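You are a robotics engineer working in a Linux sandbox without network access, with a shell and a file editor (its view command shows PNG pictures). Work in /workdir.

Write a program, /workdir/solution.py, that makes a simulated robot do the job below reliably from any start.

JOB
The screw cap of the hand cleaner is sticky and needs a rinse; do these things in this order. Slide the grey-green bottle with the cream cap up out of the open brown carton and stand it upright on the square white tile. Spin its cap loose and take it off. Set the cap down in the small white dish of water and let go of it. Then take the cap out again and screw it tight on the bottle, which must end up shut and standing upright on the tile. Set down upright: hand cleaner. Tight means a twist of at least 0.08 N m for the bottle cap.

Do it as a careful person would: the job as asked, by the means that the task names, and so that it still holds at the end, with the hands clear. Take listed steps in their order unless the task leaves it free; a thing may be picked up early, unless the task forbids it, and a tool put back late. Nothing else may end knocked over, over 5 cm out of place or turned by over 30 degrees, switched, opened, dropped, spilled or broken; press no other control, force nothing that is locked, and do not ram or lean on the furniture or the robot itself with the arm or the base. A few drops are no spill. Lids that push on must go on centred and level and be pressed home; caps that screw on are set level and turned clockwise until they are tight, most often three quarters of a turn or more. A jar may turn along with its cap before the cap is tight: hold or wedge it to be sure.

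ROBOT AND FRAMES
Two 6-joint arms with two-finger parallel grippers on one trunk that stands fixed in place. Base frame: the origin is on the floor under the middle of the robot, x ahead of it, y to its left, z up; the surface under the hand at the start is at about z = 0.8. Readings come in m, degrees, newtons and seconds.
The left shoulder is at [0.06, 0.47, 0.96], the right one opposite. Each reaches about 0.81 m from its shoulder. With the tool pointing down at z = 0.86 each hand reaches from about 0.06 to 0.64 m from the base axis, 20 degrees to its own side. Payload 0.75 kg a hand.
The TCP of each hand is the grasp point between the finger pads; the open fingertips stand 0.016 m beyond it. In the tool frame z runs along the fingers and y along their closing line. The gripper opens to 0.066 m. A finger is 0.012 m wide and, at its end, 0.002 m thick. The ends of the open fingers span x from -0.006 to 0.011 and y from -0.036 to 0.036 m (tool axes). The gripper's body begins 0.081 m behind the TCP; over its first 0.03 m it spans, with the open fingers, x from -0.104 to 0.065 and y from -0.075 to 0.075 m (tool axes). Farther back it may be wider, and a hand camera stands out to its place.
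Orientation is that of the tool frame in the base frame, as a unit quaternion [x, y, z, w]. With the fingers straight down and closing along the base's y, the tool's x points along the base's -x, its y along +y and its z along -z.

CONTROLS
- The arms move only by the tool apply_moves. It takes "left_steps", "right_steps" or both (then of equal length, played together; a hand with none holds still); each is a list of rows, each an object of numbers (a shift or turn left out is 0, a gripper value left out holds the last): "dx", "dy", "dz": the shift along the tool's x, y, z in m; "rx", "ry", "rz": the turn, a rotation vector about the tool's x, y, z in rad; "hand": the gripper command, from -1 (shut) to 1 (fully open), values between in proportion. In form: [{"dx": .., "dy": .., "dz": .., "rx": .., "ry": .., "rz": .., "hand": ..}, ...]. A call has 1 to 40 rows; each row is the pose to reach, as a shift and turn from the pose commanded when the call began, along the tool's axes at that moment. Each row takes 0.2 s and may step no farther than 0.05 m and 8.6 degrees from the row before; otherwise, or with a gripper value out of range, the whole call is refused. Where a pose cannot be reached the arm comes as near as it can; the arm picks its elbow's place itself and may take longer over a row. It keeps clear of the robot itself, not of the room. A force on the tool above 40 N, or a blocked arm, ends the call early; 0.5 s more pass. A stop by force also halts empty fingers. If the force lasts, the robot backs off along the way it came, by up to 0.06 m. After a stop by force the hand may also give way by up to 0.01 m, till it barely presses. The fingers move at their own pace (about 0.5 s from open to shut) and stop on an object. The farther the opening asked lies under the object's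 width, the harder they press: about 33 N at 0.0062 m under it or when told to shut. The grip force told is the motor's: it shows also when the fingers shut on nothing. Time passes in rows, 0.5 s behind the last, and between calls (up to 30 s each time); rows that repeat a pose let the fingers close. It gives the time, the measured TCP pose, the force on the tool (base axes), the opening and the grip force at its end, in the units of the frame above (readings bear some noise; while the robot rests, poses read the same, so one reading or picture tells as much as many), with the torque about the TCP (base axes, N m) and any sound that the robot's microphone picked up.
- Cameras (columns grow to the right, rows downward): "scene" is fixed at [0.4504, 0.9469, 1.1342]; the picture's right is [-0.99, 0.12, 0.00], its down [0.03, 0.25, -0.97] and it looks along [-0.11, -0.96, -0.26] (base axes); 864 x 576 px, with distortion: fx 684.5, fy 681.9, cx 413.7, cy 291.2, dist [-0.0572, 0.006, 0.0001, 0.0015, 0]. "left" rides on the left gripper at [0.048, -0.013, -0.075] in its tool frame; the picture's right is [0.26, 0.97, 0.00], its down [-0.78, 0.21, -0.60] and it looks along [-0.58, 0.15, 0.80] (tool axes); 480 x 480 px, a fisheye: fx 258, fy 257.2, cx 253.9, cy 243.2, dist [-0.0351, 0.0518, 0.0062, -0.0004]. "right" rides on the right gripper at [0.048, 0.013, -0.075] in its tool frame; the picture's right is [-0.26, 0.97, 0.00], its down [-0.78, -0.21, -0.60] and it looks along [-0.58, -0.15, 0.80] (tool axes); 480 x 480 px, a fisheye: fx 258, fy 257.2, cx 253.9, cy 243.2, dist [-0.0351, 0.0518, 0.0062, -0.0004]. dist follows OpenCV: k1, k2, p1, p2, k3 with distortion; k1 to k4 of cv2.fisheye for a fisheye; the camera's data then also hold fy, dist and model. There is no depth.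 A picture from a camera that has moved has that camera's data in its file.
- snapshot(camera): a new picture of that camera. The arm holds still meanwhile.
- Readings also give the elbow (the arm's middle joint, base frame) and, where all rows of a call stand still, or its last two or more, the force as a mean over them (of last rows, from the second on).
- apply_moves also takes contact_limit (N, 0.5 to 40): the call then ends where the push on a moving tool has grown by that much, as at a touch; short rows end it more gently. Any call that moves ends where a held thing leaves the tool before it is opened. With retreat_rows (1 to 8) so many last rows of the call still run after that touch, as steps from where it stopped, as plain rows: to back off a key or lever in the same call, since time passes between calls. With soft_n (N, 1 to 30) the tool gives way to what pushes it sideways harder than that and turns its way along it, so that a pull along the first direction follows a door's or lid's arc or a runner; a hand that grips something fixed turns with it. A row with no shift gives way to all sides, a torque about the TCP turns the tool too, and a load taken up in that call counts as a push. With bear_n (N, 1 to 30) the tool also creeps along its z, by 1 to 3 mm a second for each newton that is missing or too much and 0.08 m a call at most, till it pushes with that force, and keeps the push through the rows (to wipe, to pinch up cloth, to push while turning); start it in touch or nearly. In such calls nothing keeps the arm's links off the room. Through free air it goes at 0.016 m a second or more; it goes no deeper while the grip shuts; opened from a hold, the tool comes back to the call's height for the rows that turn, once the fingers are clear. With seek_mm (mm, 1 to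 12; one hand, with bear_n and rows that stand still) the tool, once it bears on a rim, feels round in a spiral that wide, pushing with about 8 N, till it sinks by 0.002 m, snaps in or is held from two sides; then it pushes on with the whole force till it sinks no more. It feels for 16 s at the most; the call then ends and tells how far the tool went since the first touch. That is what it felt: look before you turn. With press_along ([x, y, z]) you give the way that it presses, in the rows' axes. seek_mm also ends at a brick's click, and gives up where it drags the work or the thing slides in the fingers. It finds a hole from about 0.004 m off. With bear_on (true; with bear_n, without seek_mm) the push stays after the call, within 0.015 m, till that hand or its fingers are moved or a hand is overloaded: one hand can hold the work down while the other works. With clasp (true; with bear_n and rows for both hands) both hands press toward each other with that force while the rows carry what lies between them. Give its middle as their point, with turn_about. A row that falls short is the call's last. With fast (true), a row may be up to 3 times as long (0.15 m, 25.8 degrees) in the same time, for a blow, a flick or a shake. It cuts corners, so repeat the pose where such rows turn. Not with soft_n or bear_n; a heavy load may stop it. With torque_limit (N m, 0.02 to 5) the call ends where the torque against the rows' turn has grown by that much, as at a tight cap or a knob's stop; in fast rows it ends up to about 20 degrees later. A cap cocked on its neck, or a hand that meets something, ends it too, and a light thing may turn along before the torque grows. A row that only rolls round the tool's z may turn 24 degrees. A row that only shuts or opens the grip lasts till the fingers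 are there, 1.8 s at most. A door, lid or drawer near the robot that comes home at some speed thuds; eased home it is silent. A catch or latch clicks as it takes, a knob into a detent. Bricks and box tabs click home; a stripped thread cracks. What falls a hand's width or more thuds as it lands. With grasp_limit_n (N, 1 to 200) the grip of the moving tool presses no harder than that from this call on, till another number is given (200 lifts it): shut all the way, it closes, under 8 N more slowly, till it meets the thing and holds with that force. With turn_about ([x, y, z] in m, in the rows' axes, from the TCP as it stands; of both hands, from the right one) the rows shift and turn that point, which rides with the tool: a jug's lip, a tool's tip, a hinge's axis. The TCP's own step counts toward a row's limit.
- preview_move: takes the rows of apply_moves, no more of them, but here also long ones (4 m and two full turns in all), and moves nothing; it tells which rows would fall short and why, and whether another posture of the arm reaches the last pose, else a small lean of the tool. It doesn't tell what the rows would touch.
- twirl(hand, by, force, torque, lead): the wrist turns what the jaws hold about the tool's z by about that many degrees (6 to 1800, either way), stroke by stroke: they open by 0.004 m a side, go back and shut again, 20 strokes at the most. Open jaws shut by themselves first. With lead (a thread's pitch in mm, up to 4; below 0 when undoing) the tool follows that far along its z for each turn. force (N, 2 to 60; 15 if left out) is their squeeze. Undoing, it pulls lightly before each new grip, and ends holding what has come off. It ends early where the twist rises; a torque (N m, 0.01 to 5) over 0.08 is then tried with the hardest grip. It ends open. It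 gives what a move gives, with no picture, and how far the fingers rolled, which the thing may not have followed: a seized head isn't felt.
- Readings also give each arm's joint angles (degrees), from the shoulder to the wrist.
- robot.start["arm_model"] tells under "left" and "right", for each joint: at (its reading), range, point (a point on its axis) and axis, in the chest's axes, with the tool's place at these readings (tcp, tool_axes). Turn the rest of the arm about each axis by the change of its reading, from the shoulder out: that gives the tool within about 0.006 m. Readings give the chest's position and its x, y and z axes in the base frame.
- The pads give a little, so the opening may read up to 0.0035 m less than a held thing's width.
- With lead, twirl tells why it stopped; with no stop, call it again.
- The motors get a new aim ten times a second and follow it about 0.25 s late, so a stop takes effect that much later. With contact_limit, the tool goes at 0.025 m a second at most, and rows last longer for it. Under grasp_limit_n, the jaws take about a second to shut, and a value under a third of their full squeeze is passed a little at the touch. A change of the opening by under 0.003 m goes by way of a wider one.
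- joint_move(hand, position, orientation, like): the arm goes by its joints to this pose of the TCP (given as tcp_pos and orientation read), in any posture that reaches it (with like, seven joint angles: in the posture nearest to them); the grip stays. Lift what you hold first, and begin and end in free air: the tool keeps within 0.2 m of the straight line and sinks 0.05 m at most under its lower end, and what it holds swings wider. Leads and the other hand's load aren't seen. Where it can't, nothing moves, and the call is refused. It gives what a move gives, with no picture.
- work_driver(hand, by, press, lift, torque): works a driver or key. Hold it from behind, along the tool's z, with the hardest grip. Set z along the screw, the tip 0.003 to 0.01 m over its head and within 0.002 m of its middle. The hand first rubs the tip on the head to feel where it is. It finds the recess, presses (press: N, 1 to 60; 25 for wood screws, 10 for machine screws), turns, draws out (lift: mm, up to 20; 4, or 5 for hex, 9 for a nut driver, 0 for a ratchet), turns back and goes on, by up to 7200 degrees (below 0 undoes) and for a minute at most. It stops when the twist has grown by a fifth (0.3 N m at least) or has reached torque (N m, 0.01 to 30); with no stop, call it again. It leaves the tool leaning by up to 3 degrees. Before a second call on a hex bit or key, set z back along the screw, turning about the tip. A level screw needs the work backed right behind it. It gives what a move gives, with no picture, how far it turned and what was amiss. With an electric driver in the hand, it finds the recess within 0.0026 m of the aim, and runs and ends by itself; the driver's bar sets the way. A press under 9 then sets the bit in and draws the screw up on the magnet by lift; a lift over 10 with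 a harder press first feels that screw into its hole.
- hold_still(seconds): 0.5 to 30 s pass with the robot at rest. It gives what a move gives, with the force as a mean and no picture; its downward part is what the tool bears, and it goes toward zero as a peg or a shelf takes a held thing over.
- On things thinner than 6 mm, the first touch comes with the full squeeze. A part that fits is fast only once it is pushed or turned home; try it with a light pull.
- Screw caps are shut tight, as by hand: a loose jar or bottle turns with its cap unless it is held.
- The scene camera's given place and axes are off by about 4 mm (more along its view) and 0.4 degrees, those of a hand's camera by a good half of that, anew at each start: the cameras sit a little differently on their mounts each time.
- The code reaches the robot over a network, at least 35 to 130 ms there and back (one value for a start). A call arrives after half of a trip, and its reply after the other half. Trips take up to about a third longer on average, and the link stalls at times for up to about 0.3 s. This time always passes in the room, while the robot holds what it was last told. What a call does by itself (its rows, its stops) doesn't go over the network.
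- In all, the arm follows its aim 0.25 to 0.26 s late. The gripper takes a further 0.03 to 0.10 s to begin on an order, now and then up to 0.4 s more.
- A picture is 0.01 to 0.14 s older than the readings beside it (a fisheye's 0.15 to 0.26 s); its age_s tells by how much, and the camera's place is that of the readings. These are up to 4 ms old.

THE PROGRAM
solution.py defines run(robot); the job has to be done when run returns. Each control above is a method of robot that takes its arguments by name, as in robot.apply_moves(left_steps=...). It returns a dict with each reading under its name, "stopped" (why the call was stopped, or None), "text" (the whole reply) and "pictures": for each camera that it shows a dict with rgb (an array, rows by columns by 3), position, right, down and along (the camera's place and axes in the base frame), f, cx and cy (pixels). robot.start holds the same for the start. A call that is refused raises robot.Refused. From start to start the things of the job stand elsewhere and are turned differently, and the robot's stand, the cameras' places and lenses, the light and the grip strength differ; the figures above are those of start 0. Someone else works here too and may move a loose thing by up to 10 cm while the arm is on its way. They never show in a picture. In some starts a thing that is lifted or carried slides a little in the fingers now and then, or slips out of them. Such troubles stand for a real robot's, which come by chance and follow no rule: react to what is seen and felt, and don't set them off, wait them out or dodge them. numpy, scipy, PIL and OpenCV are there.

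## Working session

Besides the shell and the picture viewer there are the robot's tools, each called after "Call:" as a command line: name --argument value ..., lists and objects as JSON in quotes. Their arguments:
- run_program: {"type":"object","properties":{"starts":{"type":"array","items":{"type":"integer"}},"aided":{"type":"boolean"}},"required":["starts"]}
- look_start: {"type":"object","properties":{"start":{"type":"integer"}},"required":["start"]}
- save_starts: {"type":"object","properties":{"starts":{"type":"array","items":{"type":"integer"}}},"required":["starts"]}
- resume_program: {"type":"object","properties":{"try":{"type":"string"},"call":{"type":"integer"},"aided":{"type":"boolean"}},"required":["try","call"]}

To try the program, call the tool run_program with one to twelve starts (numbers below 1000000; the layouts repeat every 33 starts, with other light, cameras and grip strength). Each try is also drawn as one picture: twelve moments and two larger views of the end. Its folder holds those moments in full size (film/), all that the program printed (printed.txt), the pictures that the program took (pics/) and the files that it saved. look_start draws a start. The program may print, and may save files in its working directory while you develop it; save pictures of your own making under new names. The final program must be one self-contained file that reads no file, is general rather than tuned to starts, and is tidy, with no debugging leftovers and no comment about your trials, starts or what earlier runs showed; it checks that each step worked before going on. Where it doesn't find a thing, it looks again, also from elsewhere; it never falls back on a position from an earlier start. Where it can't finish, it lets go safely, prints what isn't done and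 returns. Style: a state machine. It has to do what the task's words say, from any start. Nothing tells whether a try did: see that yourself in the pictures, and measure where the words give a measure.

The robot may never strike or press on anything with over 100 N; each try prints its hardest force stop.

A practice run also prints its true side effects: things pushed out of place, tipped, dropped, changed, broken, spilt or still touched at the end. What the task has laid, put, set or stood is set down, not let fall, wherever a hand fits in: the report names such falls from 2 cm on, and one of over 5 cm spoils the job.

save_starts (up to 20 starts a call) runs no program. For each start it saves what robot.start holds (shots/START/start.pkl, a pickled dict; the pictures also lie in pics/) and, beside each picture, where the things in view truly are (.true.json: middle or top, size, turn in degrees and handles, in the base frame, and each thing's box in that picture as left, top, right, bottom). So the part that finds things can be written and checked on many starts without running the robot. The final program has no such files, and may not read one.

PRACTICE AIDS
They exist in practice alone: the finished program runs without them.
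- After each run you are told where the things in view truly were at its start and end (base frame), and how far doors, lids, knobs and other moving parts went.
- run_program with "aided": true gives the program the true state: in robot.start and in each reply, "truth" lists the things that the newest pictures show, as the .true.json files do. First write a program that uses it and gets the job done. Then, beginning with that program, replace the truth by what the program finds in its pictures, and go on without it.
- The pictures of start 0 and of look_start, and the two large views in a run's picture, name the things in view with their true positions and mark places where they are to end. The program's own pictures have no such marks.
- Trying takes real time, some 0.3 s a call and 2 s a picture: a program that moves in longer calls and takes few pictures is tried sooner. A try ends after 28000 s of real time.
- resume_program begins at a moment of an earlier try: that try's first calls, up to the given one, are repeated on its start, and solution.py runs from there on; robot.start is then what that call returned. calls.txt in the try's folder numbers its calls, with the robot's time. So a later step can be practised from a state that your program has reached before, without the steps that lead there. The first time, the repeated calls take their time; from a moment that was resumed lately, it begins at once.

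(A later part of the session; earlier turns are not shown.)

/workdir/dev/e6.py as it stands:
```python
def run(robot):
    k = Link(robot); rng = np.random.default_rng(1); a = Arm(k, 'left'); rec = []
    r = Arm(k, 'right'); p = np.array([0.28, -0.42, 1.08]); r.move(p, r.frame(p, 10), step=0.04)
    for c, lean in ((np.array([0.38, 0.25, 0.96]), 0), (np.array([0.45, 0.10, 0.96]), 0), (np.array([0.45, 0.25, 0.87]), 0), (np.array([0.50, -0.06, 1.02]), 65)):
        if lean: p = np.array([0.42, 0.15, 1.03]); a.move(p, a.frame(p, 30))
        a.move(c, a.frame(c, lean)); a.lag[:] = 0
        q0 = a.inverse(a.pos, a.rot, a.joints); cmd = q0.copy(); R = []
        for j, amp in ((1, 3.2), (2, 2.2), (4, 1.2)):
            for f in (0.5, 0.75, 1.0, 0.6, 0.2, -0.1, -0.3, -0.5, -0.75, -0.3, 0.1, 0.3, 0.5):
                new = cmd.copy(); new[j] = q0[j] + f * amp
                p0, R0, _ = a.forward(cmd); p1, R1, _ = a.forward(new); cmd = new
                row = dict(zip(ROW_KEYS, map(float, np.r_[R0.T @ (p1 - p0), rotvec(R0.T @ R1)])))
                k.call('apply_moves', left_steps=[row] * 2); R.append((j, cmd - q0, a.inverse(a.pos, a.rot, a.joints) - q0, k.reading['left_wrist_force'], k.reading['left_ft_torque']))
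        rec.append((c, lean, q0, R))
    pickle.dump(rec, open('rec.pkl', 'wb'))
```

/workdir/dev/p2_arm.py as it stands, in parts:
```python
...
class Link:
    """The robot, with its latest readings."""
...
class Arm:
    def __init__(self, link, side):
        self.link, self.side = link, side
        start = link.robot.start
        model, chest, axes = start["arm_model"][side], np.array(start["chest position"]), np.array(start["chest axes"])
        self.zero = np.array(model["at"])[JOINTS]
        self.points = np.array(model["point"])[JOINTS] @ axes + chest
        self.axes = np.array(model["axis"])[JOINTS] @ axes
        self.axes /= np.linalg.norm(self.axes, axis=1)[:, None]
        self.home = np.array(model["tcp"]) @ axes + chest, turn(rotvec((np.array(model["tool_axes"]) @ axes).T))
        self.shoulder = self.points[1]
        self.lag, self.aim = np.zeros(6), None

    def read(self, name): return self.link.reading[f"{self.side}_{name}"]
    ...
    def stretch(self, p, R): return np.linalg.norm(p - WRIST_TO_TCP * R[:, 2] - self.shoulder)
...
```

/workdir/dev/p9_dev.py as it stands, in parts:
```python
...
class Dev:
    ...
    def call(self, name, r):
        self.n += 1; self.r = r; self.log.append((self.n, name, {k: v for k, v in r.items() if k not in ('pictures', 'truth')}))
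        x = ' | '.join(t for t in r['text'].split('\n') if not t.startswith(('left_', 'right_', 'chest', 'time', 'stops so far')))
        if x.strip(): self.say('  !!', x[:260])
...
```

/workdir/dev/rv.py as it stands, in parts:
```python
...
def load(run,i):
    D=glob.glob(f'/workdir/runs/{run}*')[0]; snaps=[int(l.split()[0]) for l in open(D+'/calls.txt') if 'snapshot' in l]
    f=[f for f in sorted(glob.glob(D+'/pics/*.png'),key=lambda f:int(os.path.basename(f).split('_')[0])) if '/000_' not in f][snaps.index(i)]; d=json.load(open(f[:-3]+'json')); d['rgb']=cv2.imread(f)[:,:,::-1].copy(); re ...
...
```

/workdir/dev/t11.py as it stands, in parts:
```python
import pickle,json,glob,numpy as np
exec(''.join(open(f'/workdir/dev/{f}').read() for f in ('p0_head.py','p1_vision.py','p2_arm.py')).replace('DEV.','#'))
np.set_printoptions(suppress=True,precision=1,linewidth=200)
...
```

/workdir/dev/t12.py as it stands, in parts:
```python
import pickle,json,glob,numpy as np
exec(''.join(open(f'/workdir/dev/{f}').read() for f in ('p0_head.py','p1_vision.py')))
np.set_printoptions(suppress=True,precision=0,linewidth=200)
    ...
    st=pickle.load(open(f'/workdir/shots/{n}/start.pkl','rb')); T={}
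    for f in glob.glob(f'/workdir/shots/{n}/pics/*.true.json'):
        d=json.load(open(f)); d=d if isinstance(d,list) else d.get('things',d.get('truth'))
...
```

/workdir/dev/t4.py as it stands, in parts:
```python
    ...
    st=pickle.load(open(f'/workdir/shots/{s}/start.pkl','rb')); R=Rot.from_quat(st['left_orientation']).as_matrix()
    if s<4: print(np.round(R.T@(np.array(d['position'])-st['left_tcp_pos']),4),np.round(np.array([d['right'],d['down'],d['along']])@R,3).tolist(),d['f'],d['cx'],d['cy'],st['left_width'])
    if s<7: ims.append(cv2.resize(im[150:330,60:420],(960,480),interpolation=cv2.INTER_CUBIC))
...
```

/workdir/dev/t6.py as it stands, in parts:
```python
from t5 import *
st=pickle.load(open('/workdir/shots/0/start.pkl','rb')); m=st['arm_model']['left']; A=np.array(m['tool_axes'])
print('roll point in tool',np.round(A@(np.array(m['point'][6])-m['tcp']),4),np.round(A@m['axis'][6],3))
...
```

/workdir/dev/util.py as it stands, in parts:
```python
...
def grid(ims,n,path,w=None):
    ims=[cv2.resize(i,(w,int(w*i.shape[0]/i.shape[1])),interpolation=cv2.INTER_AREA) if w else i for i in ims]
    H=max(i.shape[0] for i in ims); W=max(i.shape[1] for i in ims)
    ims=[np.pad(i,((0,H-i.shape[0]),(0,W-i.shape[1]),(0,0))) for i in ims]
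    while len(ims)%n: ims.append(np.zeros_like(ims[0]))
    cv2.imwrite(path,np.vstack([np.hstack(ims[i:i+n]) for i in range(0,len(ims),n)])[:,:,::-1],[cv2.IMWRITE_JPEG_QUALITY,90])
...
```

Call:
run_program --starts '[10,30,13,0]' --aided true

```text
start 10: the program ran to its end; ended at 45 s after 35 calls; force stops 3, the hardest at 40 N; side effects: cleaner bottle/cap is still touched; picture: runs/015_start10/film.png
truly, at the start (base frame, m): hand cleaner bottle middle [0.545, -0.062, 0.869], turned 66.0 degrees; baking tile top [0.593, 0.14, 0.805], turned 111.0 degrees; bottle cap middle [0.545, -0.062, 0.936], turned 66.0 degrees; mixing dish top [0.571, 0.351, 0.804], turned 167.0 degrees; open carton middle [0.55, -0.07, 0.842], turned 90.0 degrees; baking tile middle [0.593, 0.14, 0.803], turned 111.0 degrees; mixing dish middle [0.571, 0.351, 0.813], turned 167.0 degrees
truly, at the end (base frame, m): hand cleaner bottle middle [0.544, -0.016, 0.877], turned 73.0 degrees; baking tile top [0.593, 0.14, 0.805], turned 111.0 degrees; bottle cap middle [0.55, -0.022, 0.943], turned 73.0 degrees; mixing dish top [0.571, 0.351, 0.804], turned 167.0 degrees; open carton middle [0.55, -0.039, 0.842], turned 88.0 degrees; baking tile middle [0.593, 0.14, 0.803], turned 111.0 degrees; clay mould pack middle [0.774, -0.192, 0.824], turned -43.0 degrees; clear plastic box middle [0.861, 0.056, 0.818], turned 64.0 degrees; silver mica jar lid middle [0.877, 0.021, 0.819], turned -17.0 degrees; copper mica jar middle [0.868, 0.076, 0.819], turned 25.0 degrees; copper mica jar lid middle [0.873, 0.065, 0.819], turned 25.0 degrees; silver mica jar middle [0.881, 0.033, 0.819], turned -17.0 degrees; melamine board middle [0.742, -0.313, 0.802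], turned 89.0 degrees; gold mica jar lid middle [0.912, 0.065, 0.83], turned 167.0 degrees; letter stamp middle [0.82, -0.292, 0.851], turned 41.0 degrees; mixing dish middle [0.571, 0.351, 0.813], turned 167.0 degrees
truly, parts that move: top left small parts cabinet drawer slides from 0 (shut) to 125 (open) mm: 0 at the start, 0 to 0 on the way, 0 at the end; second left small parts cabinet drawer slides from 0 (shut) to 125 (open) mm: 0 at the start, 0 to 0 on the way, 0 at the end; third left small parts cabinet drawer slides from 0 (shut) to 125 (open) mm: 0 at the start, 0 to 0 on the way, 0 at the end; top second small parts cabinet drawer slides from 0 (shut) to 125 (open) mm: 0 at the start, 0 to 0 on the way, 0 at the end; second second small parts cabinet drawer slides from 0 (shut) to 125 (open) mm: 0 at the start, 0 to 0 on the way, 0 at the end
failed in stand_bottle lost sight of what the hand works on

start 30: the program ran to its end; ended at 34 s after 27 calls; force stops 2, the hardest at 40 N; side effects: cleaner bottle is still touched; cleaner bottle/cap is still touched; picture: runs/015_start30/film.png
truly, at the start (base frame, m): hand cleaner bottle middle [0.545, -0.062, 0.869], turned 66.0 degrees; baking tile top [0.457, 0.126, 0.805], turned -176.0 degrees; bottle cap middle [0.545, -0.062, 0.936], turned 66.0 degrees; mixing dish top [0.553, 0.417, 0.804], turned -108.0 degrees; baking tile middle [0.457, 0.126, 0.803], turned -176.0 degrees
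truly, at the end (base frame, m): hand cleaner bottle middle [0.534, -0.037, 0.895], turned 69.0 degrees; baking tile top [0.457, 0.126, 0.805], turned -176.0 degrees; bottle cap middle [0.54, -0.043, 0.962], turned 69.0 degrees; mixing dish top [0.553, 0.417, 0.804], turned -108.0 degrees; open carton middle [0.546, -0.059, 0.842], turned 90.0 degrees; baking tile middle [0.457, 0.126, 0.803], turned -176.0 degrees; clay mould pack middle [0.774, -0.191, 0.824], turned -43.0 degrees; clear plastic box middle [0.861, 0.057, 0.818], turned 65.0 degrees; silver mica jar lid middle [0.877, 0.021, 0.819], turned -17.0 degrees; melamine board middle [0.742, -0.313, 0.802], turned 89.0 degrees; copper mica jar middle [0.868, 0.076, 0.819], turned 25.0 degrees; copper mica jar lid middle [0.873, 0.065, 0.819], turned 25.0 degrees; silver mica jar middle [0.881, 0.033, 0.819], turned -17.0 degrees; letter stamp middle [0.814, -0.298, 0.851], turned 41.0 degrees; letter stamp middle [0.82, -0.292, 0.851], turned 41.0 degrees; letter stamp middle [0.827, -0.286, 0.851], turned 41.0 degrees
truly, parts that move: top left small parts cabinet drawer slides from 0 (shut) to 125 (open) mm: 0 at the start, 0 to 0 on the way, 0 at the end; second left small parts cabinet drawer slides from 0 (shut) to 125 (open) mm: 0 at the start, 0 to 0 on the way, 0 at the end; third left small parts cabinet drawer slides from 0 (shut) to 125 (open) mm: 0 at the start, 0 to 0 on the way, 0 at the end; top second small parts cabinet drawer slides from 0 (shut) to 125 (open) mm: 0 at the start, 0 to 0 on the way, 0 at the end; second second small parts cabinet drawer slides from 0 (shut) to 125 (open) mm: 0 at the start, 0 to 0 on the way, 0 at the end
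failed in stand_bottle lost sight of what the hand works on

start 13: the program ran to its end; ended at 34 s after 25 calls; force stops 1, the hardest at 40 N; side effects: cleaner bottle/cap is still touched; picture: runs/015_start13/film.png
truly, at the start (base frame, m): hand cleaner bottle middle [0.545, -0.112, 0.869], turned 66.0 degrees; baking tile top [0.512, 0.056, 0.805], turned -87.0 degrees; bottle cap middle [0.545, -0.112, 0.936], turned 66.0 degrees; mixing dish top [0.408, 0.232, 0.804], turned 19.0 degrees; mixing dish middle [0.408, 0.232, 0.813], turned 19.0 degrees; open carton middle [0.55, -0.12, 0.842], turned 90.0 degrees; baking tile middle [0.512, 0.056, 0.803], turned -87.0 degrees
truly, at the end (base frame, m): hand cleaner bottle middle [0.544, -0.104, 0.893], turned 67.0 degrees; baking tile top [0.512, 0.056, 0.805], turned -87.0 degrees; bottle cap middle [0.547, -0.107, 0.96], turned 67.0 degrees; mixing dish top [0.408, 0.232, 0.804], turned 19.0 degrees; open carton middle [0.55, -0.12, 0.842], turned 90.0 degrees; baking tile middle [0.512, 0.056, 0.803], turned -87.0 degrees; clay mould pack middle [0.774, -0.242, 0.824], turned -43.0 degrees; melamine board middle [0.742, -0.363, 0.802], turned 89.0 degrees; clear plastic box middle [0.861, 0.006, 0.818], turned 64.0 degrees; silver mica jar lid middle [0.877, -0.029, 0.819], turned -17.0 degrees; copper mica jar middle [0.868, 0.026, 0.819], turned 25.0 degrees; silver mica jar middle [0.881, -0.017, 0.819], turned -17.0 degrees; copper mica jar lid middle [0.873, 0.015, 0.819], turned 25.0 degrees; letter stamp middle [0.814, -0.349, 0.851], turned 41.0 degrees; letter stamp middle [0.82, -0.342, 0.851], turned 41.0 degrees; letter stamp middle [0.801, -0.361, 0.843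], turned 41.0 degrees
failed in pick_bottle the bottle did not come up

start 0: the program ran to its end; ended at 331 s after 202 calls; force stops 3, the hardest at 40 N; side effects: floor carton was pushed out of place; picture: runs/015_start0/film.png
truly, at the start (base frame, m): hand cleaner bottle middle [0.495, -0.012, 0.869], turned 66.0 degrees; baking tile top [0.411, 0.249, 0.805], turned 98.0 degrees; bottle cap middle [0.495, -0.012, 0.936], turned 66.0 degrees; mixing dish top [0.513, 0.398, 0.804], turned -135.0 degrees; baking tile middle [0.411, 0.249, 0.803], turned 98.0 degrees; mixing dish middle [0.513, 0.398, 0.813], turned -135.0 degrees; open carton middle [0.5, -0.02, 0.842], turned 90.0 degrees
truly, at the end (base frame, m): hand cleaner bottle middle [0.405, 0.249, 0.871], turned 36.0 degrees; baking tile top [0.41, 0.25, 0.805], turned 98.0 degrees; bottle cap middle [0.405, 0.249, 0.938], turned 175.0 degrees; mixing dish top [0.501, 0.401, 0.804], turned -136.0 degrees; baking tile middle [0.41, 0.25, 0.803], turned 98.0 degrees; open carton middle [0.447, 0.101, 0.842], turned 98.0 degrees; mixing dish middle [0.501, 0.401, 0.813], turned -136.0 degrees
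done
```

```bash
cd /workdir/runs; for s in 10 30 13; do echo "--- $s"; grep -v '^  \|Traceback\|^$' 015_start$s/out.txt | cut -c1-230 | tail -14; done; echo; cut -c1-200 015_start0/out.txt | head -40
```

```text
--- 10
[27]   !! left joints allow a turn about the tool's z of: [200.0, -150.0] | stopped in row 3 (left hand): the force on the tool passed its limit at 40 N (the readings are from after the stop); the commanded pose is now the measure
[28]   !!MOVED carton [0.55, -0.07, 0.842] [0.549, -0.055, 0.842]
[28]   scan TILE [8.  7.5 7.  5.  5. ] [584.1 167.2 796.9] {'cap': [0.551, -0.035, 0.976], 'tile': [0.593, 0.14, 0.803], 'dish': [0.571, 0.351, 0.813]}
[28]   see WHOLE_BODY 0.41 at [548.5 -21.8 965.9] tilt [4.1 2.8] in hand [19.4  2.8 14.1] B[547 -31 910] y71 t5 C[551 -35 976] y71 t6
[28] miss [ 14.5 202.   -0. ] true [  24.8  184.2 -107. ]
[29]   !! left joints allow a turn about the tool's z of: [200.0, -140.0] | stopped in row 3 (left hand): the force on the tool passed its limit at 40 N (the readings are from after the stop); the commanded pose is now the measure
[30]   !!MOVED carton [0.549, -0.055, 0.842] [0.55, -0.039, 0.842]
[30]   scan TILE [5.  4.9 4.9 4.6 3.9] [583.8 166.9 797.2] {'cap': [0.55, -0.02, 0.943], 'tile': [0.593, 0.14, 0.803], 'dish': [0.571, 0.351, 0.813]}
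[31]   !! right joints allow a turn about the tool's z of: [180.0, -170.0]
[32]   scan TILE [4.1] [ 518.  -171.8  811.1] {'cap': [0.551, -0.021, 0.943], 'tile': [0.593, 0.14, 0.803], 'dish': [0.571, 0.351, 0.813]}
[33]   scan TILE [5.6 5.5 4.1] [591.6 133.9 813.8] {'cap': [0.551, -0.022, 0.943], 'tile': [0.593, 0.14, 0.803], 'dish': [0.571, 0.351, 0.813]}
[33]   see WHOLE_BODY 0.34 at [541.9 -12.7 944.2] tilt [-0.2  1.3] in hand [12.2 -3.7  4.5] B[544 -16 877] y73 t7 C[551 -22 943] y73 t7
<run_path>.Trouble: lost sight of what the hand works on
[35] B[544 -16 877] y73 t7 C[550 -22 943] y73 t7
--- 30
[19]   !! left joints allow a turn about the tool's z of: [210.0, -140.0]
[20]   !! left joints allow a turn about the tool's z of: [200.0, -140.0]
[20] lift 23.4 [ 1.   1.9 19.7]
[21]   !! left joints allow a turn about the tool's z of: [190.0, -150.0]
[21] lift 23.4 [  1.9   2.4 107.3]
[21] == stand_bottle 30.8
[22]   see BOTTLE 0.72 at [ 550.1  -54.6 1043.1] tilt [-1.   1.2] in hand [3.  0.5 7.8] B[547 -57 976] y67 t1 C[ 548  -57 1043] y67 t1
[23]   !! left joints allow a turn about the tool's z of: [200.0, -150.0] | stopped in row 3 (left hand): the force on the tool passed its limit at 40 N (the readings are from after the stop); the commanded pose is now the measure
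[24]   !! left joints allow a turn about the tool's z of: [200.0, -150.0] | stopped in row 3 (left hand): the force on the tool passed its limit at 40 N (the readings are from after the stop); the commanded pose is now the measure
[25]   !!MOVED carton [0.55, -0.07, 0.842] [0.546, -0.059, 0.842]
[25]   scan TILE [8.8] [439.7 124.1 797.1] {'cap': [0.54, -0.042, 0.96], 'tile': [0.457, 0.126, 0.803], 'dish': [0.553, 0.417, 0.813]}
[25]   see WHOLE_BODY 0.27 at [537.6 -25.7 949.6] tilt [0.3 1.3] in hand [17.2  8.8  6. ] B[534 -36 894] y69 t7 C[540 -42 960] y69 t7
<run_path>.Trouble: lost sight of what the hand works on
[27] B[534 -37 895] y69 t7 C[540 -43 962] y69 t7
--- 13
[14]   !! left joints allow a turn about the tool's z of: [240.0, -110.0]
[15]   !! left joints allow a turn about the tool's z of: [240.0, -110.0]
[16]   see BOTTLE 0.84 at [ 544.7 -111.2  936.3] tilt [-1.7  1.3] in hand [ 4.6  0.2 23.1] B[ 545 -112  869] y66 t0 C[ 545 -112  936] y66 t0
[17]   !! left joints allow a turn about the tool's z of: [230.0, -120.0]
[18]   !! left joints allow a turn about the tool's z of: [230.0, -120.0]
[19]   !! left joints allow a turn about the tool's z of: [230.0, -120.0]
[20]   see BOTTLE 0.84 at [ 545.1 -111.   937. ] tilt [-1.8  1.2] in hand [5.3 0.3 8.4] B[ 545 -112  869] y66 t0 C[ 545 -112  936] y66 t0
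[21]   !! left joints allow a turn about the tool's z of: [230.0, -120.0]
[22]   !! left joints allow a turn about the tool's z of: [220.0, -120.0]
[22] lift 23.1 [0.4 2.1 3.2]
[23]   !! left joints allow a turn about the tool's z of: [210.0, -130.0] | stopped in row 7 (left hand): the force on the tool passed its limit at 40 N (the readings are from after the stop); the commanded pose is now the measure
[23] lift 23.1 [ 3.4  4.  25.5]
<run_path>.Trouble: the bottle did not come up
[25] B[ 544 -104  893] y67 t4 C[ 547 -107  960] y67 t4

[0] == prepare 0.0
[1]   !! left joints allow a turn about the tool's z of: [200.0, -140.0]
[2] mount [-0.8 -0.5  3. ] 0.88
[2] == find_bottle 1.8
[3]   scan BOTTLE [7.3 7.3 6.9 3.3 3.3 3.3] [500.8 -49.8 930.6] {'cap': [0.495, -0.012, 0.936], 'tile': [0.411, 0.249, 0.803], 'dish': [0.513, 0.398, 0.813]}
[3] == pick_bottle 1.8
[4]   !! right joints allow a turn about the tool's z of: [180.0, -160.0]
[5]   scan TILE [9.6 9.5 9.5 9.5] [400.4 265.5 807. ] {'cap': [0.495, -0.012, 0.936], 'tile': [0.411, 0.249, 0.803], 'dish': [0.513, 0.398, 0.813]}
[6]   !! left joints allow a turn about the tool's z of: [200.0, -150.0]
[7]   !! left joints allow a turn about the tool's z of: [200.0, -150.0]
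[8]   see BOTTLE 0.81 at [496.3 -11.  936.5] tilt [ 0.8 -0.2] in hand [ 33.3  28.5 127. ] B[495 -12 869] y66 t0 C[495 -12 936] y66 t0
[9]   !! left joints allow a turn about the tool's z of: [190.0, -150.0]
[10]   !! left joints allow a turn about the tool's z of: [190.0, -150.0]
[11]   see BOTTLE 0.82 at [495.5 -11.8 935.6] tilt [ 1.  -0.1] in hand [ 9.4 -1.6 64. ] B[495 -12 869] y66 t0 C[495 -12 936] y66 t0
[12]   !! left joints allow a turn about the tool's z of: [190.0, -150.0]
[13]   !! left joints allow a turn about the tool's z of: [190.0, -150.0]
[14]   see BOTTLE 0.77 at [495.  -12.6 935.6] tilt [1.1 0.1] in hand [ 9.  -0.8 24.9] B[495 -12 869] y66 t0 C[495 -12 936] y66 t0
[15]   !! left joints allow a turn about the tool's z of: [190.0, -150.0]
[16]   !! left joints allow a turn about the tool's z of: [190.0, -150.0]
[17]   !! left joints allow a turn about the tool's z of: [190.0, -150.0]
[18]   see BOTTLE 0.69 at [494.7 -12.7 935.3] tilt [1.  0.2] in hand [ 5.  -0.7  9.5] B[495 -12 869] y66 t0 C[495 -12 936] y66 t0
[19]   !! left joints allow a turn about the tool's z of: [190.0, -150.0]
[20]   !! left joints allow a turn about the tool's z of: [190.0, -150.0]
[20] lift 23.4 [-0.8  0.8 17.3]
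[21]   !! left joints allow a turn about the tool's z of: [190.0, -160.0] | stopped in row 10 (left hand): the force on the tool passed its limit at 40 N (the readings are from after the stop); the co
[21] lift 23.4 [ -1.   -3.4 113.5]
[21] == stand_bottle 31.0
[22]   see BOTTLE 0.77 at [ 494.   -15.3 1048.6] tilt [ 0.4 -0.9] in hand [ 3.9 -0.  10.4] B[495 -16 983] y66 t1 C[ 493  -16 1050] y66 t1
[23]   !! left joints allow a turn about the tool's z of: [190.0, -150.0] | stopped in row 3 (left hand): the force on the tool passed its limit at 40 N (the readings are from after the stop); the com
[24]   !! left joints allow a turn about the tool's z of: [220.0, -120.0]
[25]   !!MOVED carton [0.5, -0.02, 0.842] [0.447, 0.101, 0.842]
[25]   scan TILE [5.4] [363.9 271.4 794.7] {'cap': [0.399, 0.263, 0.985], 'tile': [0.411, 0.25, 0.803], 'dish': [0.513, 0.398, 0.813]}
[26]   !! right joints allow a turn about the tool's z of: [180.0, -170.0]
[27]   scan TILE [5.] [385.7 316.1 811. ] {'cap': [0.399, 0.264, 0.985], 'tile': [0.411, 0.25, 0.803], 'dish': [0.513, 0.398, 0.813]}
[28]   scan TILE [9.4 9.3 6.3 4.8] [412.6 250.1 807.4] {'cap': [0.399, 0.264, 0.985], 'tile': [0.411, 0.25, 0.803], 'dish': [0.513, 0.398, 0.813]}
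[28]   see WHOLE_BODY 0.67 at [400.4 261.7 986.3] tilt [-0.   1.9] in hand [ 4.7 -2.1  9.7] B[396 264 918] y98 t2 C[399 264 985] y98 t2
[28] miss [ 11.1 -11.   -0. ] true [  15.  -14. -115.]
[29]   !! left joints allow a turn about the tool's z of: [230.0, -120.0]
[30]   !! right joints allow a turn about the tool's z of: [180.0, -160.0]
[32]   !! right joints allow a turn about the tool's z of: [180.0, -170.0]
```

```bash
cd /workdir/dev && sed -i "s/if not t.startswith(('left_', 'right_',/if 'joints allow' not in t and not t.startswith(('left_', 'right_',/" p9_dev.py && grep -v 'joints allow.*\]$' /workdir/runs/015_start0/out.txt | sed -n '22,200p' | grep -v 'see CAP \|see BODY' | sed 's/left joints allow[^|]*|//' | cut -c1-170
```

```text
[28] miss [ 11.1 -11.   -0. ] true [  15.  -14. -115.]
[34]   scan TILE [8.3 8.3 4.7] [412.6 247.  806. ] {'cap': [0.41, 0.254, 0.965], 'tile': [0.411, 0.25, 0.803], 'dish': [0.513, 0.398, 0.813]}
[34]   see WHOLE_BODY 0.72 at [412.2 252.4 966.4] tilt [0. 2.] in hand [ 4.7 -1.9  9.5] B[408 255 898] y99 t2 C[410 254 965] y99 t2
[34] miss [ 0.1 -4.2 -0. ] true [  3.  -5. -95.]
[36] down 0.01 [ 0.9 -0.9 14.1] [ 1.  -1.8  6.3] B[409 250 884] y99 t2 C[411 249 951] y99 t2
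[38] down 0.0 [ 0.7 -0.8  3.6] [ 1.  -1.7  5.8] B[409 251 873] y99 t2 C[411 250 940] y99 t2
[40] down -0.0 [ 2.5 -1.1  2.1] [ 1.2 -2.  12.6] B[411 251 872] y99 t2 C[413 250 939] y99 t1
[42] == face_bottle 61.4
[45]   see BOTTLE 0.86 at [411.5 253.6 936.2] tilt [1.2 0.1] in hand [ 8.   1.6 87.5] B[411 251 871] y99 t0 C[411 251 938] y99 t0
[45]   scan TILE [6.2 5.3 5.  4.6] [411.6 256.2 804.8] {'cap': [0.411, 0.251, 0.938], 'tile': [0.411, 0.25, 0.803], 'dish': [0.513, 0.398, 0.813]}
[45] on tile [-0.3  0.3 -0.6] [0.2 0.2 0. ]
[48]   see BOTTLE 0.83 at [411.6 252.5 936.9] tilt [1.4 0.3] in hand [ 1.6 -1.2 42.1] B[411 251 871] y99 t0 C[411 251 938] y99 t0
[51]   see BOTTLE 0.81 at [411.6 252.1 937.2] tilt [1.3 0.3] in hand [-1.2  0.3 23.6] B[411 251 871] y99 t0 C[411 251 938] y99 t0
[51] == unscrew 73.1
[55]   gap [-0.2  0.   0.1]
[56] pressed 10 [-1.7  1.1 19. ] [ 0.5  0.  -0.1] 23.4
[57] twisted 0.13 [ 9.4 -5.3 24.3] [1.5 0.8 0. ] 23.0
[60]   gap [-0.1  0.   0.5]
[61] pressed 13 [10.1 -5.2 24.3] [-0.3  0.6  0. ] 23.8
[62] twisted 0.09 [10.2 -5.1 27.5] [ 0.9  2.  -0.1] 23.8
[67]   gap [-0.1 -0.   1.2]
[68] pressed 4 [-6.6  2.6  7.9] [ 0.4 -0.2  0. ] 23.8
[69] twisted 0.09 [ 8.8 -5.9 19. ] [1.8 0.3 0.7] 23.8
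[72]   gap [-0.1 -0.   1.8]
[73] pressed 4 [-3.5  2.7  9.1] [-0.4  0.4  0. ] 23.0
[74] twisted 0.02 [-6.7  5.3  7.2] [0.2 1.4 0.5] 23.0
[78]   gap [-0.2  0.1  2.7]
[79] pressed 4 [ 0.4  1.  11. ] [ 0.4 -0.2 -0.1] 24.1
[80] twisted 0.09 [-2.3  2.8 11.6] [1.5 0.3 0.6] 24.1
[83]   gap [-0.2  0.   3.5]
[84] pressed 4 [ 7.1 -3.9 15.1] [-0.3  0.  -0.2] 23.0
[85] twisted -0.01 [-6.9  5.3  6.8] [0.  0.9 0.3] 23.0
[89]   gap [-0.1 -0.1  3.2]
[90] pressed 4 [-9.9  5.3  5.7] [ 0.6  0.9 -0.2] 23.8
[91] twisted 0.06 [ 6.4 -5.  14.9] [ 1.3  0.5 -0.3] 23.8
[96]   gap [-0.2 -0.1  3.1]
[99]   gap [-1.4  0.6 12.7]
[100] == find_dish 167.4
[102]   scan DISH [8.6 8.6 5.1 5.1 5.  4.6] [511.  404.5 808.2] {'cap': [0.361, 0.26, 1.093], 'tile': [0.41, 0.25, 0.803], 'dish': [0.513, 0.398, 0.813]}
[104]   see DISH 0.91 at [510.1 400.4 799. ] tilt [ 0.4 -0.6] in hand [ 23.9  -2.7 221.4] B[409 249 871] y100 t0 C[426 418 993] y-97 t31
[104] room 95 16.98 620 [64.9 38.2] [  4. 148.]
[105] == dip_cap 179.6
[109]   see DISH 0.84 at [511.5 405.6 793.6] tilt [1.2 0.8] in hand [ -4.   -0.7 179.4] B[409 249 871] y100 t0 C[513 396 961] y-4 t0
[113]   see DISH 0.8 at [511.6 401.5 798.3] tilt [1.3 1. ] in hand [ 1.6  0.3 88.5] B[409 249 871] y100 t0 C[512 401 876] y-4 t0
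[116]   see DISH 0.75 at [512.4 400.8 797.7] tilt [1.4 1.1] in hand [ 0.8  0.2 54.7] B[409 249 871] y100 t0 C[513 400 842] y-3 t0
[118]   see DISH 0.7 at [512.2 399.3 798.9] tilt [1.2 0.8] in hand [ 2.  -0.3 29.4] B[409 249 871] y100 t0 C[512 400 818] y-3 t0
[120] dipped [ 0.1  1.3 10.4] B[409 249 871] y100 t0 C[512 400 811] y-3 t0
[122] == fetch_cap 200.4
[123]   see CAP_TOP 0.84 at [507.7 403.5 809.3] tilt [1.1 0.8] in hand [-1.1 -2.5 40.6] B[409 249 871] y100 t0 C[509 401 811] y-3 t0
[127]   see CAP_TOP 0.8 at [508.1 403.1 809.3] tilt [1.1 0.8] in hand [-0.7 -0.  25.3] B[409 249 871] y100 t0 C[509 401 811] y-3 t0
[131]   see CAP_TOP 0.75 at [506.4 403.7 809.3] tilt [1.1 0.8] in hand [-1.6  2.4 11.2] B[409 249 871] y100 t0 C[507 401 812] y-3 t2
[135]   !!MOVED dish [0.511, 0.399, 0.814] [0.508, 0.4, 0.813]
[135]   see CAP_TOP 0.75 at [503.3 404.5 809.3] tilt [1.1 0.8] in hand [-1.1  1.3 11.7] B[409 249 871] y100 t0 C[504 402 811] y-4 t0
[139]   !!MOVED dish [0.508, 0.4, 0.813] [0.505, 0.401, 0.813]
[139]   see CAP_TOP 0.76 at [499.8 405.7 809.4] tilt [1.1 0.8] in hand [-1.7  1.4 12.2] B[409 249 871] y100 t0 C[501 403 811] y-3 t0
[142]   !!  stopped in row 3 (left hand): the force on the tool passed its limit at 40 N (the readings are from after the stop); the commanded pose is now the measured on
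[143] == seat_cap 226.0
[149]   !!MOVED dish [0.505, 0.401, 0.813] [0.501, 0.401, 0.813]
[149]   gap [-2.7  1.1 29.5]
[151]   gap [-0.2  0.3 18.5]
[155]   gap [ 1.   0.1 14. ]
[159]   gap [ 0.2  0.1 14.9]
[161]   gap [0.6 0.6 2.3]
[162] pressed 5 [ 0.1 -1.3 15.2] [-0.7 -1.2 -0.4] 24.1
[163] twisted 0.09 [ 1.2 -1.2 13.2] [-0.9 -1.7 -1.3] 24.1
[164] == tighten 257.5
[167]   gap [0.1 0.1 2. ]
[169]   gap [0.1 0.2 1.8]
[170] pressed 5 [10.4 -6.1 15.9] [-0.4  0.  -0.2] 23.0
[171] twisted 0.06 [-5.3  3.9  6.7] [-2.  -1.1 -0.6] 23.0
[176]   gap [-0.1  0.1  1.7]
[177] pressed 5 [-3.2  0.6 11.3] [ 0.2  0.3 -0.1] 23.8
[178] twisted 0.08 [-1.6  1.4 10.7] [-0.9 -1.4 -0.9] 23.8
[183]   gap [0.1 0.2 0.8]
[184] pressed 14 [ 8.2 -3.4 26.2] [-0.2 -0.2 -0.2] 23.0
[185] twisted 0.07 [ 5.8 -2.9 24.6] [-1.2 -1.  -1. ] 23.0
[189]   gap [0.  0.2 0.3]
[190] pressed 14 [ 0.1 -0.3 21.6] [-0.2 -0.5 -0.2] 23.8
[191] twisted 0.21 [11.6 -6.7 26. ] [-0.7 -1.4 -1.1] 23.8
[196]   gap [ 0.1  0.2 -0.5]
[197] pressed 14 [ 6.4 -3.6 24.4] [-0.4  0.  -0.2] 23.8
[198] twisted 0.2 [-3.3  3.2 19. ] [-3.   0.2 -1.5] 23.4
[202]   gap [-0.1 -0.   0.1]
```

```bash
cd /workdir/dev && cat > t13.py <<'EOF'
import pickle,json,glob,numpy as np
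exec(''.join(open(f'/workdir/dev/{f}').read() for f in ('p0_head.py','p1_vision.py','p2_arm.py')).replace('DEV.','#'))
np.set_printoptions(suppress=True,precision=1,linewidth=200)
class R: pass
r=R(); r.start=pickle.load(open(f'/workdir/shots/0/start.pkl','rb')); L=Link(r); arm=Arm(L,'left')
print(arm.points, np.linalg.norm(arm.points[2]-arm.points[1]), np.linalg.norm(arm.points[4]-arm.points[2]), r.start['arm_model']['left']['range'])
rows=[]
for f in sorted(glob.glob('/workdir/runs/01[345]*/log.pkl')):
    log=pickle.load(open(f,'rb')); log=log[0] if isinstance(log,tuple) else log
    for e in log:
        rd=e[-1]
        if isinstance(rd,dict) and 'left_tcp_pos' in rd:
            L.reading=rd; rows.append((arm.stretch(arm.pos,arm.rot),np.linalg.norm(rd['left_wrist_force']),bool(rd['stopped'])))
rows=np.array(rows)
for a in np.arange(0.40,0.61,0.01):
    m=(rows[:,0]>=a)&(rows[:,0]<a+0.01)
    if m.any(): print(f'{a:.2f} n{m.sum():4d} med {np.median(rows[m,1]):.0f} max {rows[m,1].max():.0f} stops {rows[m,2].sum():.0f}')
for n in range(33):
    T={}
    for f in glob.glob(f'/workdir/shots/{n}/pics/*.true.json'):
        d=json.load(open(f)); d=d if isinstance(d,list) else d.get('things',d.get('truth'))
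        for t in d:
            if 'centre' in t: T[t['name']]=np.array(t['centre'][:2])
    d=lambda k,s: np.linalg.norm(T[k]-[0.06,s*0.47])*1000 if k in T else 0
    print(n,'L',np.array([d('bottle cap',1),d('baking tile',1),d('mixing dish',1)]).round(),'R',np.array([d('bottle cap',-1),d('baking tile',-1)]).round())
EOF
python t13.py
```

```text
[[0.1 0.5 0.9]
 [0.1 0.5 1. ]
 [0.1 0.4 1.3]
 [0.3 0.4 1.3]
 [0.4 0.3 1.3]
 [0.4 0.3 1.2]] 0.3058306242947871 0.2999427013194407 [[-175.0, 175.0], [-104.0, 70.0], [0.0, 0.0], [2.0, 178.0], [-175.0, 175.0], [-105.0, 126.0], [-175.0, 175.0]]
0.40 n   6 med 12 max 16 stops 0
0.41 n  13 med 5 max 25 stops 2
0.42 n   4 med 10 max 14 stops 0
0.43 n   4 med 12 max 20 stops 0
0.44 n  11 med 7 max 20 stops 0
0.45 n  63 med 16 max 33 stops 0
0.46 n  50 med 12 max 27 stops 1
0.47 n  19 med 10 max 20 stops 0
0.48 n   3 med 10 max 14 stops 0
0.49 n  14 med 17 max 33 stops 0
0.50 n  19 med 16 max 38 stops 1
0.51 n  17 med 10 max 24 stops 0
0.52 n   9 med 11 max 18 stops 0
0.53 n  37 med 19 max 26 stops 0
0.54 n   9 med 21 max 27 stops 0
0.55 n  99 med 15 max 30 stops 1
0.56 n  41 med 12 max 30 stops 1
0.57 n  10 med 23 max 29 stops 2
0.58 n  14 med 26 max 38 stops 5
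0.59 n   8 med 30 max 36 stops 1
0 L [649. 415. 459.] R [632. 800.]
1 L [727. 516. 482.] R [563. 676.]
2 L [727. 494. 438.] R [563. 670.]
3 L [649. 445. 402.] R [632. 716.]
4 L [727. 582. 458.] R [563. 692.]
5 L [687. 479. 549.] R [596. 658.]
6 L [687. 586. 415.] R [596. 761.]
7 L [687. 504. 370.] R [596. 694.]
8 L [687. 575. 501.] R [596. 745.]
9 L [687. 478. 377.] R [596. 708.]
10 L [720. 627. 525.] R [634. 810.]
11 L [649. 553. 365.] R [632. 795.]
12 L [727. 534. 420.] R [563. 651.]
13 L [758. 613. 422.] R [603. 694.]
14 L [687. 577.   0.] R [596. 748.]
15 L [687. 544. 393.] R [596. 734.]
16 L [687. 593. 501.] R [596. 761.]
17 L [687. 458. 445.] R [596. 674.]
18 L [727. 605. 489.] R [563. 682.]
19 L [687. 568.   0.] R [596. 719.]
20 L [687. 533. 409.] R [596. 718.]
21 L [720. 631. 398.] R [634. 773.]
22 L [758. 600. 584.] R [603. 668.]
23 L [720. 567. 497.] R [634. 735.]
24 L [687. 545. 376.] R [596. 787.]
25 L [649. 441. 478.] R [632. 746.]
26 L [687. 486. 403.] R [596. 688.]
27 L [720. 590. 425.] R [634. 860.]
28 L [687. 548. 470.] R [596. 720.]
29 L [687. 512. 445.] R [596. 702.]
30 L [720. 525.   0.] R [634. 716.]
31 L [649. 546. 336.] R [632. 829.]
32 L [687. 531. 391.] R [596. 710.]
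```

```bash
cd /workdir/dev && cat > calls.py <<'EOF'
import pickle,json,glob,sys,numpy as np
exec(''.join(open(f'/workdir/dev/{f}').read() for f in ('p0_head.py','p1_vision.py','p2_arm.py')).replace('DEV.','#'))
np.set_printoptions(suppress=True,precision=1,linewidth=220)
class R: pass
r=R(); r.start=pickle.load(open(f'/workdir/shots/0/start.pkl','rb')); L=Link(r); arm=Arm(L,'left')
log=pickle.load(open(glob.glob(f'/workdir/runs/{sys.argv[1]}*')[0]+'/log.pkl','rb'))[0]
for n,name,rd in log:
    if int(sys.argv[2])<=n<=int(sys.argv[3]):
        if 'left_tcp_pos' in rd:
            L.reading=rd; print(n,f"t{rd['time']:.1f}",arm.pos*1000,f'str {arm.stretch(arm.pos,arm.rot):.3f} F',np.array(rd['left_wrist_force']).round(),'q',arm.joints,f"w{rd['left_width']*1000:.1f}",(rd['stopped'] or '')[:60])
        else: print(n,name,{k:(np.array(t['centre'])*1000).round().astype(int).tolist()+[t['tilt']] for k,t in rd['truth'].items() if k in sys.argv[4:]})
EOF
python calls.py 015_start0 116 150 cap dish; sed -n '138,146p' ../runs/015_start0/calls.txt | cut -c1-200
```

```text
116 snap left {'cap': [513, 400, 842, 0], 'dish': [513, 398, 813, 0]}
117 t194.3 [512.3 400.6 828.3] str 0.465 F [ 2. -7. 10.] q [ 9.3 31.  90.8 -1.5 58.9 96.1] w23.8 
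118 snap left {'cap': [512, 400, 818, 0], 'dish': [513, 398, 813, 0]}
119 t196.0 [512.5 400.4 821.8] str 0.465 F [ 2. -6. 13.] q [ 9.4 31.8 90.9 -1.6 58.2 96.7] w23.8 
120 snap left {'cap': [512, 400, 811, 0], 'dish': [513, 398, 813, 0]}
121 t198.4 [512.8 400.1 821.8] str 0.465 F [ 9. -1.  1.] q [ 9.4 31.8 90.8 -1.5 58.2 96.7] w32.8 
122 t200.4 [507.  401.3 849.9] str 0.471 F [ -3.  -4. -13.] q [ 9.3 29.4 89.1 -1.3 64.5 96.4] w32.8 
123 snap left {'cap': [509, 401, 811, 0], 'dish': [512, 399, 813, 0]}
124 t202.0 [512.9 400.7 843.3] str 0.466 F [ 6. -7.  7.] q [ 9.2 29.3 90.6 -1.2 60.3 95.5] w32.8 
125 t203.4 [510.4 401.8 839.3] str 0.463 F [ 6. -8. 10.] q [ 9.2 29.3 91.5 -1.4 59.4 95.4] w32.8 
126 t204.9 [508.  401.9 834.6] str 0.460 F [-2. -8.  7.] q [ 9.2 29.3 92.5 -1.4 58.3 95.7] w32.8 
127 snap left {'cap': [509, 401, 811, 0], 'dish': [512, 399, 813, 0]}
128 t206.6 [506.6 402.3 823.9] str 0.460 F [-12.  -9.   9.] q [ 9.2 30.7 92.5 -1.3 57.8 95.7] w32.8 
129 t208.0 [508.8 401.6 820.6] str 0.459 F [  2. -12.  11.] q [ 9.2 31.  92.7 -1.4 56.6 95.9] w32.8 
130 t209.4 [508.7 401.7 820.4] str 0.459 F [ -3. -12.   8.] q [ 9.2 30.9 92.8 -1.5 56.4 95.9] w32.8 
131 snap left {'cap': [507, 401, 812, 2], 'dish': [511, 399, 814, 2]}
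132 t211.0 [506.1 403.  820.5] str 0.459 F [ -9. -12.   5.] q [ 9.1 30.9 92.8 -1.4 57.2 95.2] w32.8 
133 t212.5 [505.6 403.1 820.6] str 0.459 F [-10. -13.   5.] q [ 9.2 30.9 92.8 -1.5 57.4 95.3] w32.8 
134 t213.9 [504.8 403.  821. ] str 0.460 F [-14. -14.   4.] q [ 9.2 31.  92.5 -1.4 58.1 95.2] w32.8 
135 snap left {'cap': [504, 402, 811, 0], 'dish': [508, 400, 813, 0]}
136 t215.5 [504.6 403.  820.4] str 0.457 F [ 26. -20.  -4.] q [ 9.2 30.7 93.3 -1.5 56.9 95.5] w32.8 
137 t216.9 [503.2 403.4 820.5] str 0.457 F [ 14. -21.  -9.] q [ 9.1 30.6 93.4 -1.4 57.2 95.4] w32.8 
138 t218.4 [501.4 403.6 821.5] str 0.457 F [  3. -19. -10.] q [ 9.1 30.6 93.2 -1.3 58.1 95.6] w32.8 
139 snap left {'cap': [501, 403, 811, 0], 'dish': [505, 401, 813, 0]}
140 t220.0 [500.6 403.2 822. ] str 0.457 F [ -6. -18.  -3.] q [ 9.1 30.5 93.2 -1.2 58.4 95.5] w24.1 
141 t222.0 [489.5 404.8 837.4] str 0.460 F [ -2. -15. -24.] q [ 9.2 29.1 92.5 -1.3 63.9 97.3] w24.1 
142 t223.2 [486.4 405.6 844.2] str 0.464 F [ 2. -1.  1.] q [ 9.3 28.9 91.3 -1.4 66.9 97.2] w24.1 stopped in row 3 (left hand): the force on the tool passed i
143 t226.0 [419.  413.5 995.6] str 0.437 F [ 5. -0. -7.] q [ 9.7  2.8 99.  -1.3 79.3 96. ] w24.1 
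144 t229.0 [414.6 332.8 996.5] str 0.450 F [-7.  3. -0.] q [21.8  5.6 95.2 -1.1 80.  49.2] w24.1 
145 t232.1 [407.7 252.  997.3] str 0.479 F [-15.  11.  -7.] q [32.7 11.7 86.9 -1.2 82.9  0.6] w24.1 
146 t233.5 [411.3 249.2 982. ] str 0.472 F [ 2. -2.  7.] q [32.6 12.4 88.9 -1.  79.2  0.6] w24.1 
147 t234.9 [409.4 249.8 979. ] str 0.471 F [ 3. -1.  5.] q [32.7 12.5 89.3 -0.9 79.3  0.6] w24.1 
148 t236.4 [407.2 251.3 978.9] str 0.471 F [-16.   9.  -6.] q [32.6 12.6 89.2 -0.9 80.1  0.6] w24.1 
149 snap left {'cap': [406, 250, 968, 2], 'dish': [501, 401, 813, 0]}
150 t238.2 [409.9 250.4 967.4] str 0.467 F [ 3. -1.  7.] q [32.6 13.3 90.4 -1.  77.7  0.6] w24.1 
138 218.4 s apply_moves
139 218.5 s snapshot
140 220.0 s apply_moves
141 222.0 s apply_moves
142 223.2 s apply_moves
143 226.0 s apply_moves
144 229.0 s apply_moves
145 232.1 s apply_moves
146 233.5 s apply_moves
```

View /workdir/runs/015_start0/film.png

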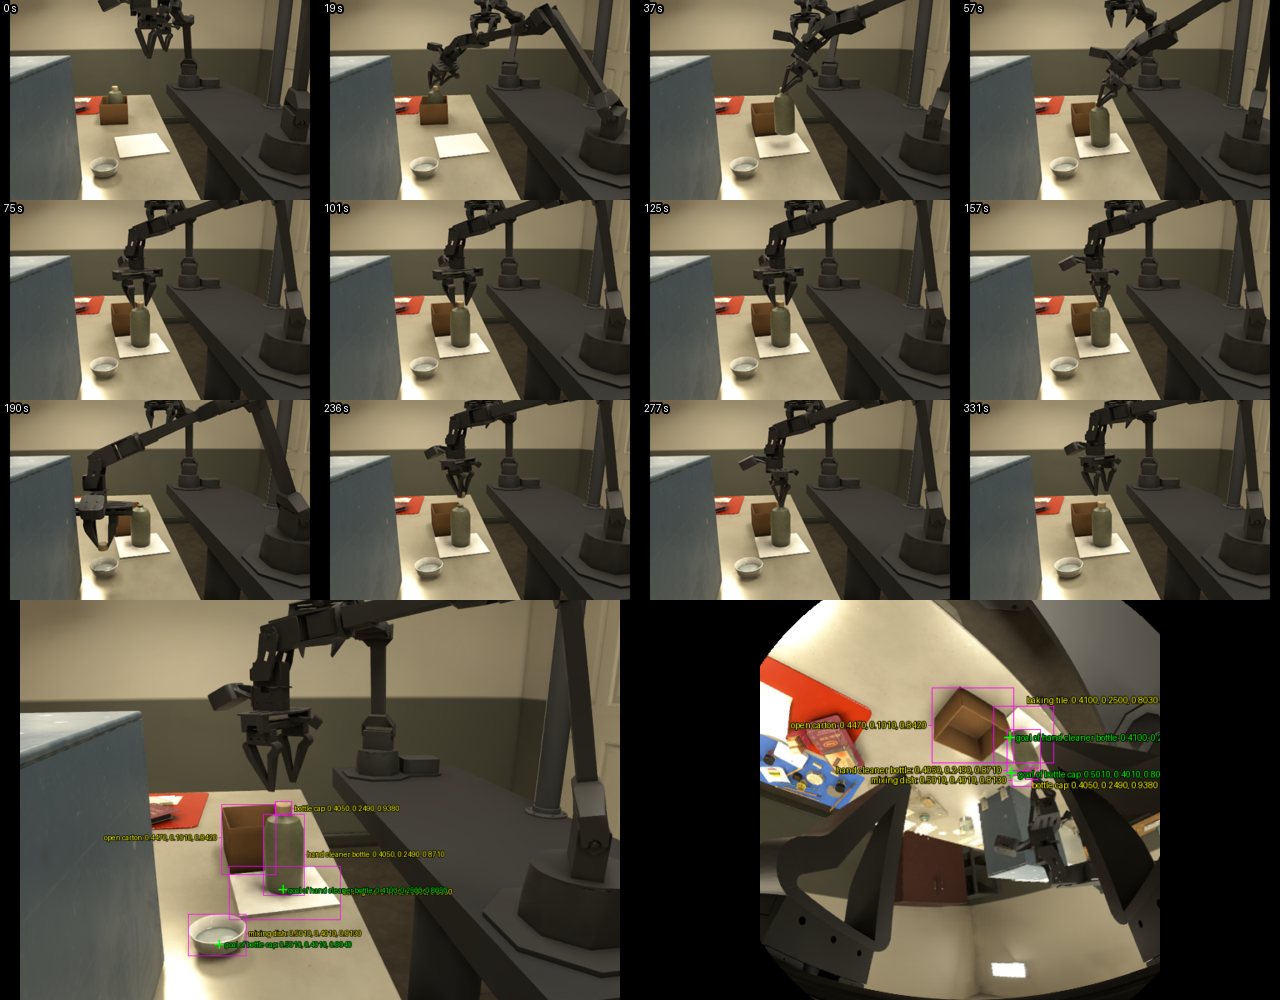

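```bash
cd /workdir/dev && ls ../runs/015_start0/film; python - <<'EOF'
from util import *
import rv
log,fits=pickle.load(open('/workdir/runs/015_start0/log.pkl','rb'))
a=cv2.imread(glob.glob('/workdir/runs/015_start0/film/08_*')[0])[:,:,::-1]
b=rv.load('015_start0',104)['rgb']; c=rv.load('015_start0',135)['rgb']
grid([cv2.resize(a[100:560,60:520],(640,640),interpolation=cv2.INTER_CUBIC),cv2.resize(b,(640,640)),cv2.resize(c,(640,640))],3,'/workdir/v/a.jpg')
for f in glob.glob('/workdir/shots/0/pics/*.true.json'):
    d=json.load(open(f)); d=d if isinstance(d,list) else d.get('things',d.get('truth'))
    for t in d:
        if 'cabinet' in t['name']: print({k:v for k,v in t.items() if k!='box'})
EOF
cat feas.py | head -60
```

```text
00_0s.png
01_19s.png
02_37s.png
03_57s.png
04_75s.png
05_101s.png
06_125s.png
07_157s.png
08_190s.png
09_236s.png
10_277s.png
11_331s.png
from util import *
def lay(s):
    T={}
    for c in ['scene','left','right']:
        for t in json.load(open(f'/workdir/shots/{s}/pics/000_{c}.true.json'))['things']:
            if 'centre' in t: T.setdefault(t['name'],t)
    return T
SL=np.array([.06,.47]);SR=np.array([.06,-.47])
foot=np.array([[b,l] for b,w in ((0,.04),(.03,.055),(.065,.075),(.09,.075),(.12,.075),(.15,.04),(.18,.04),(.21,.04),(.24,.03)) for l in np.linspace(-w,w,7)])
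if __name__=='__main__':
  for s in range(33):
    T=lay(s); t=T['baking tile']; c=np.array(T['hand cleaner bottle']['centre'][:2])+[.005,-.008]
    a=np.radians(t['yaw']); R=np.array([[np.cos(a),-np.sin(a)],[np.sin(a),np.cos(a)]])
    res=[]
    for lim,devs in ((.04,[0]),(.044,range(-40,41,5))):
      best=(-1,);dl=9
      for u in np.linspace(-lim,lim,9):
        for v in np.linspace(-lim,lim,9):
            p=np.array(t['centre'][:2])+R@[u,v]; dL=np.linalg.norm(p-SL); dl=min(dl,dL)
            for dev in devs:
                az=np.arctan2(*(p-SR)[::-1])+np.radians(dev); f=np.array([np.cos(az),np.sin(az)]); n=np.array([-f[1],f[0]])
                dW=np.linalg.norm(p-0.2*f-SR)
                P=p-foot[:,:1]*f+foot[:,1:]*n; D=np.abs(P-c)-[.055,.07]; cl=(np.linalg.norm(np.maximum(D,0),axis=1)+np.minimum(D.max(1),0)).min()
                m=min(.570-dL,.600-dW,cl-.008)
                if m>best[0]: best=(m,dL,dW,cl,dev)
      res.append(np.round(best,3).tolist())
    print(s,t['centre'][:2],'min dL %.3f'%dl,res[0][0],res[1])
```

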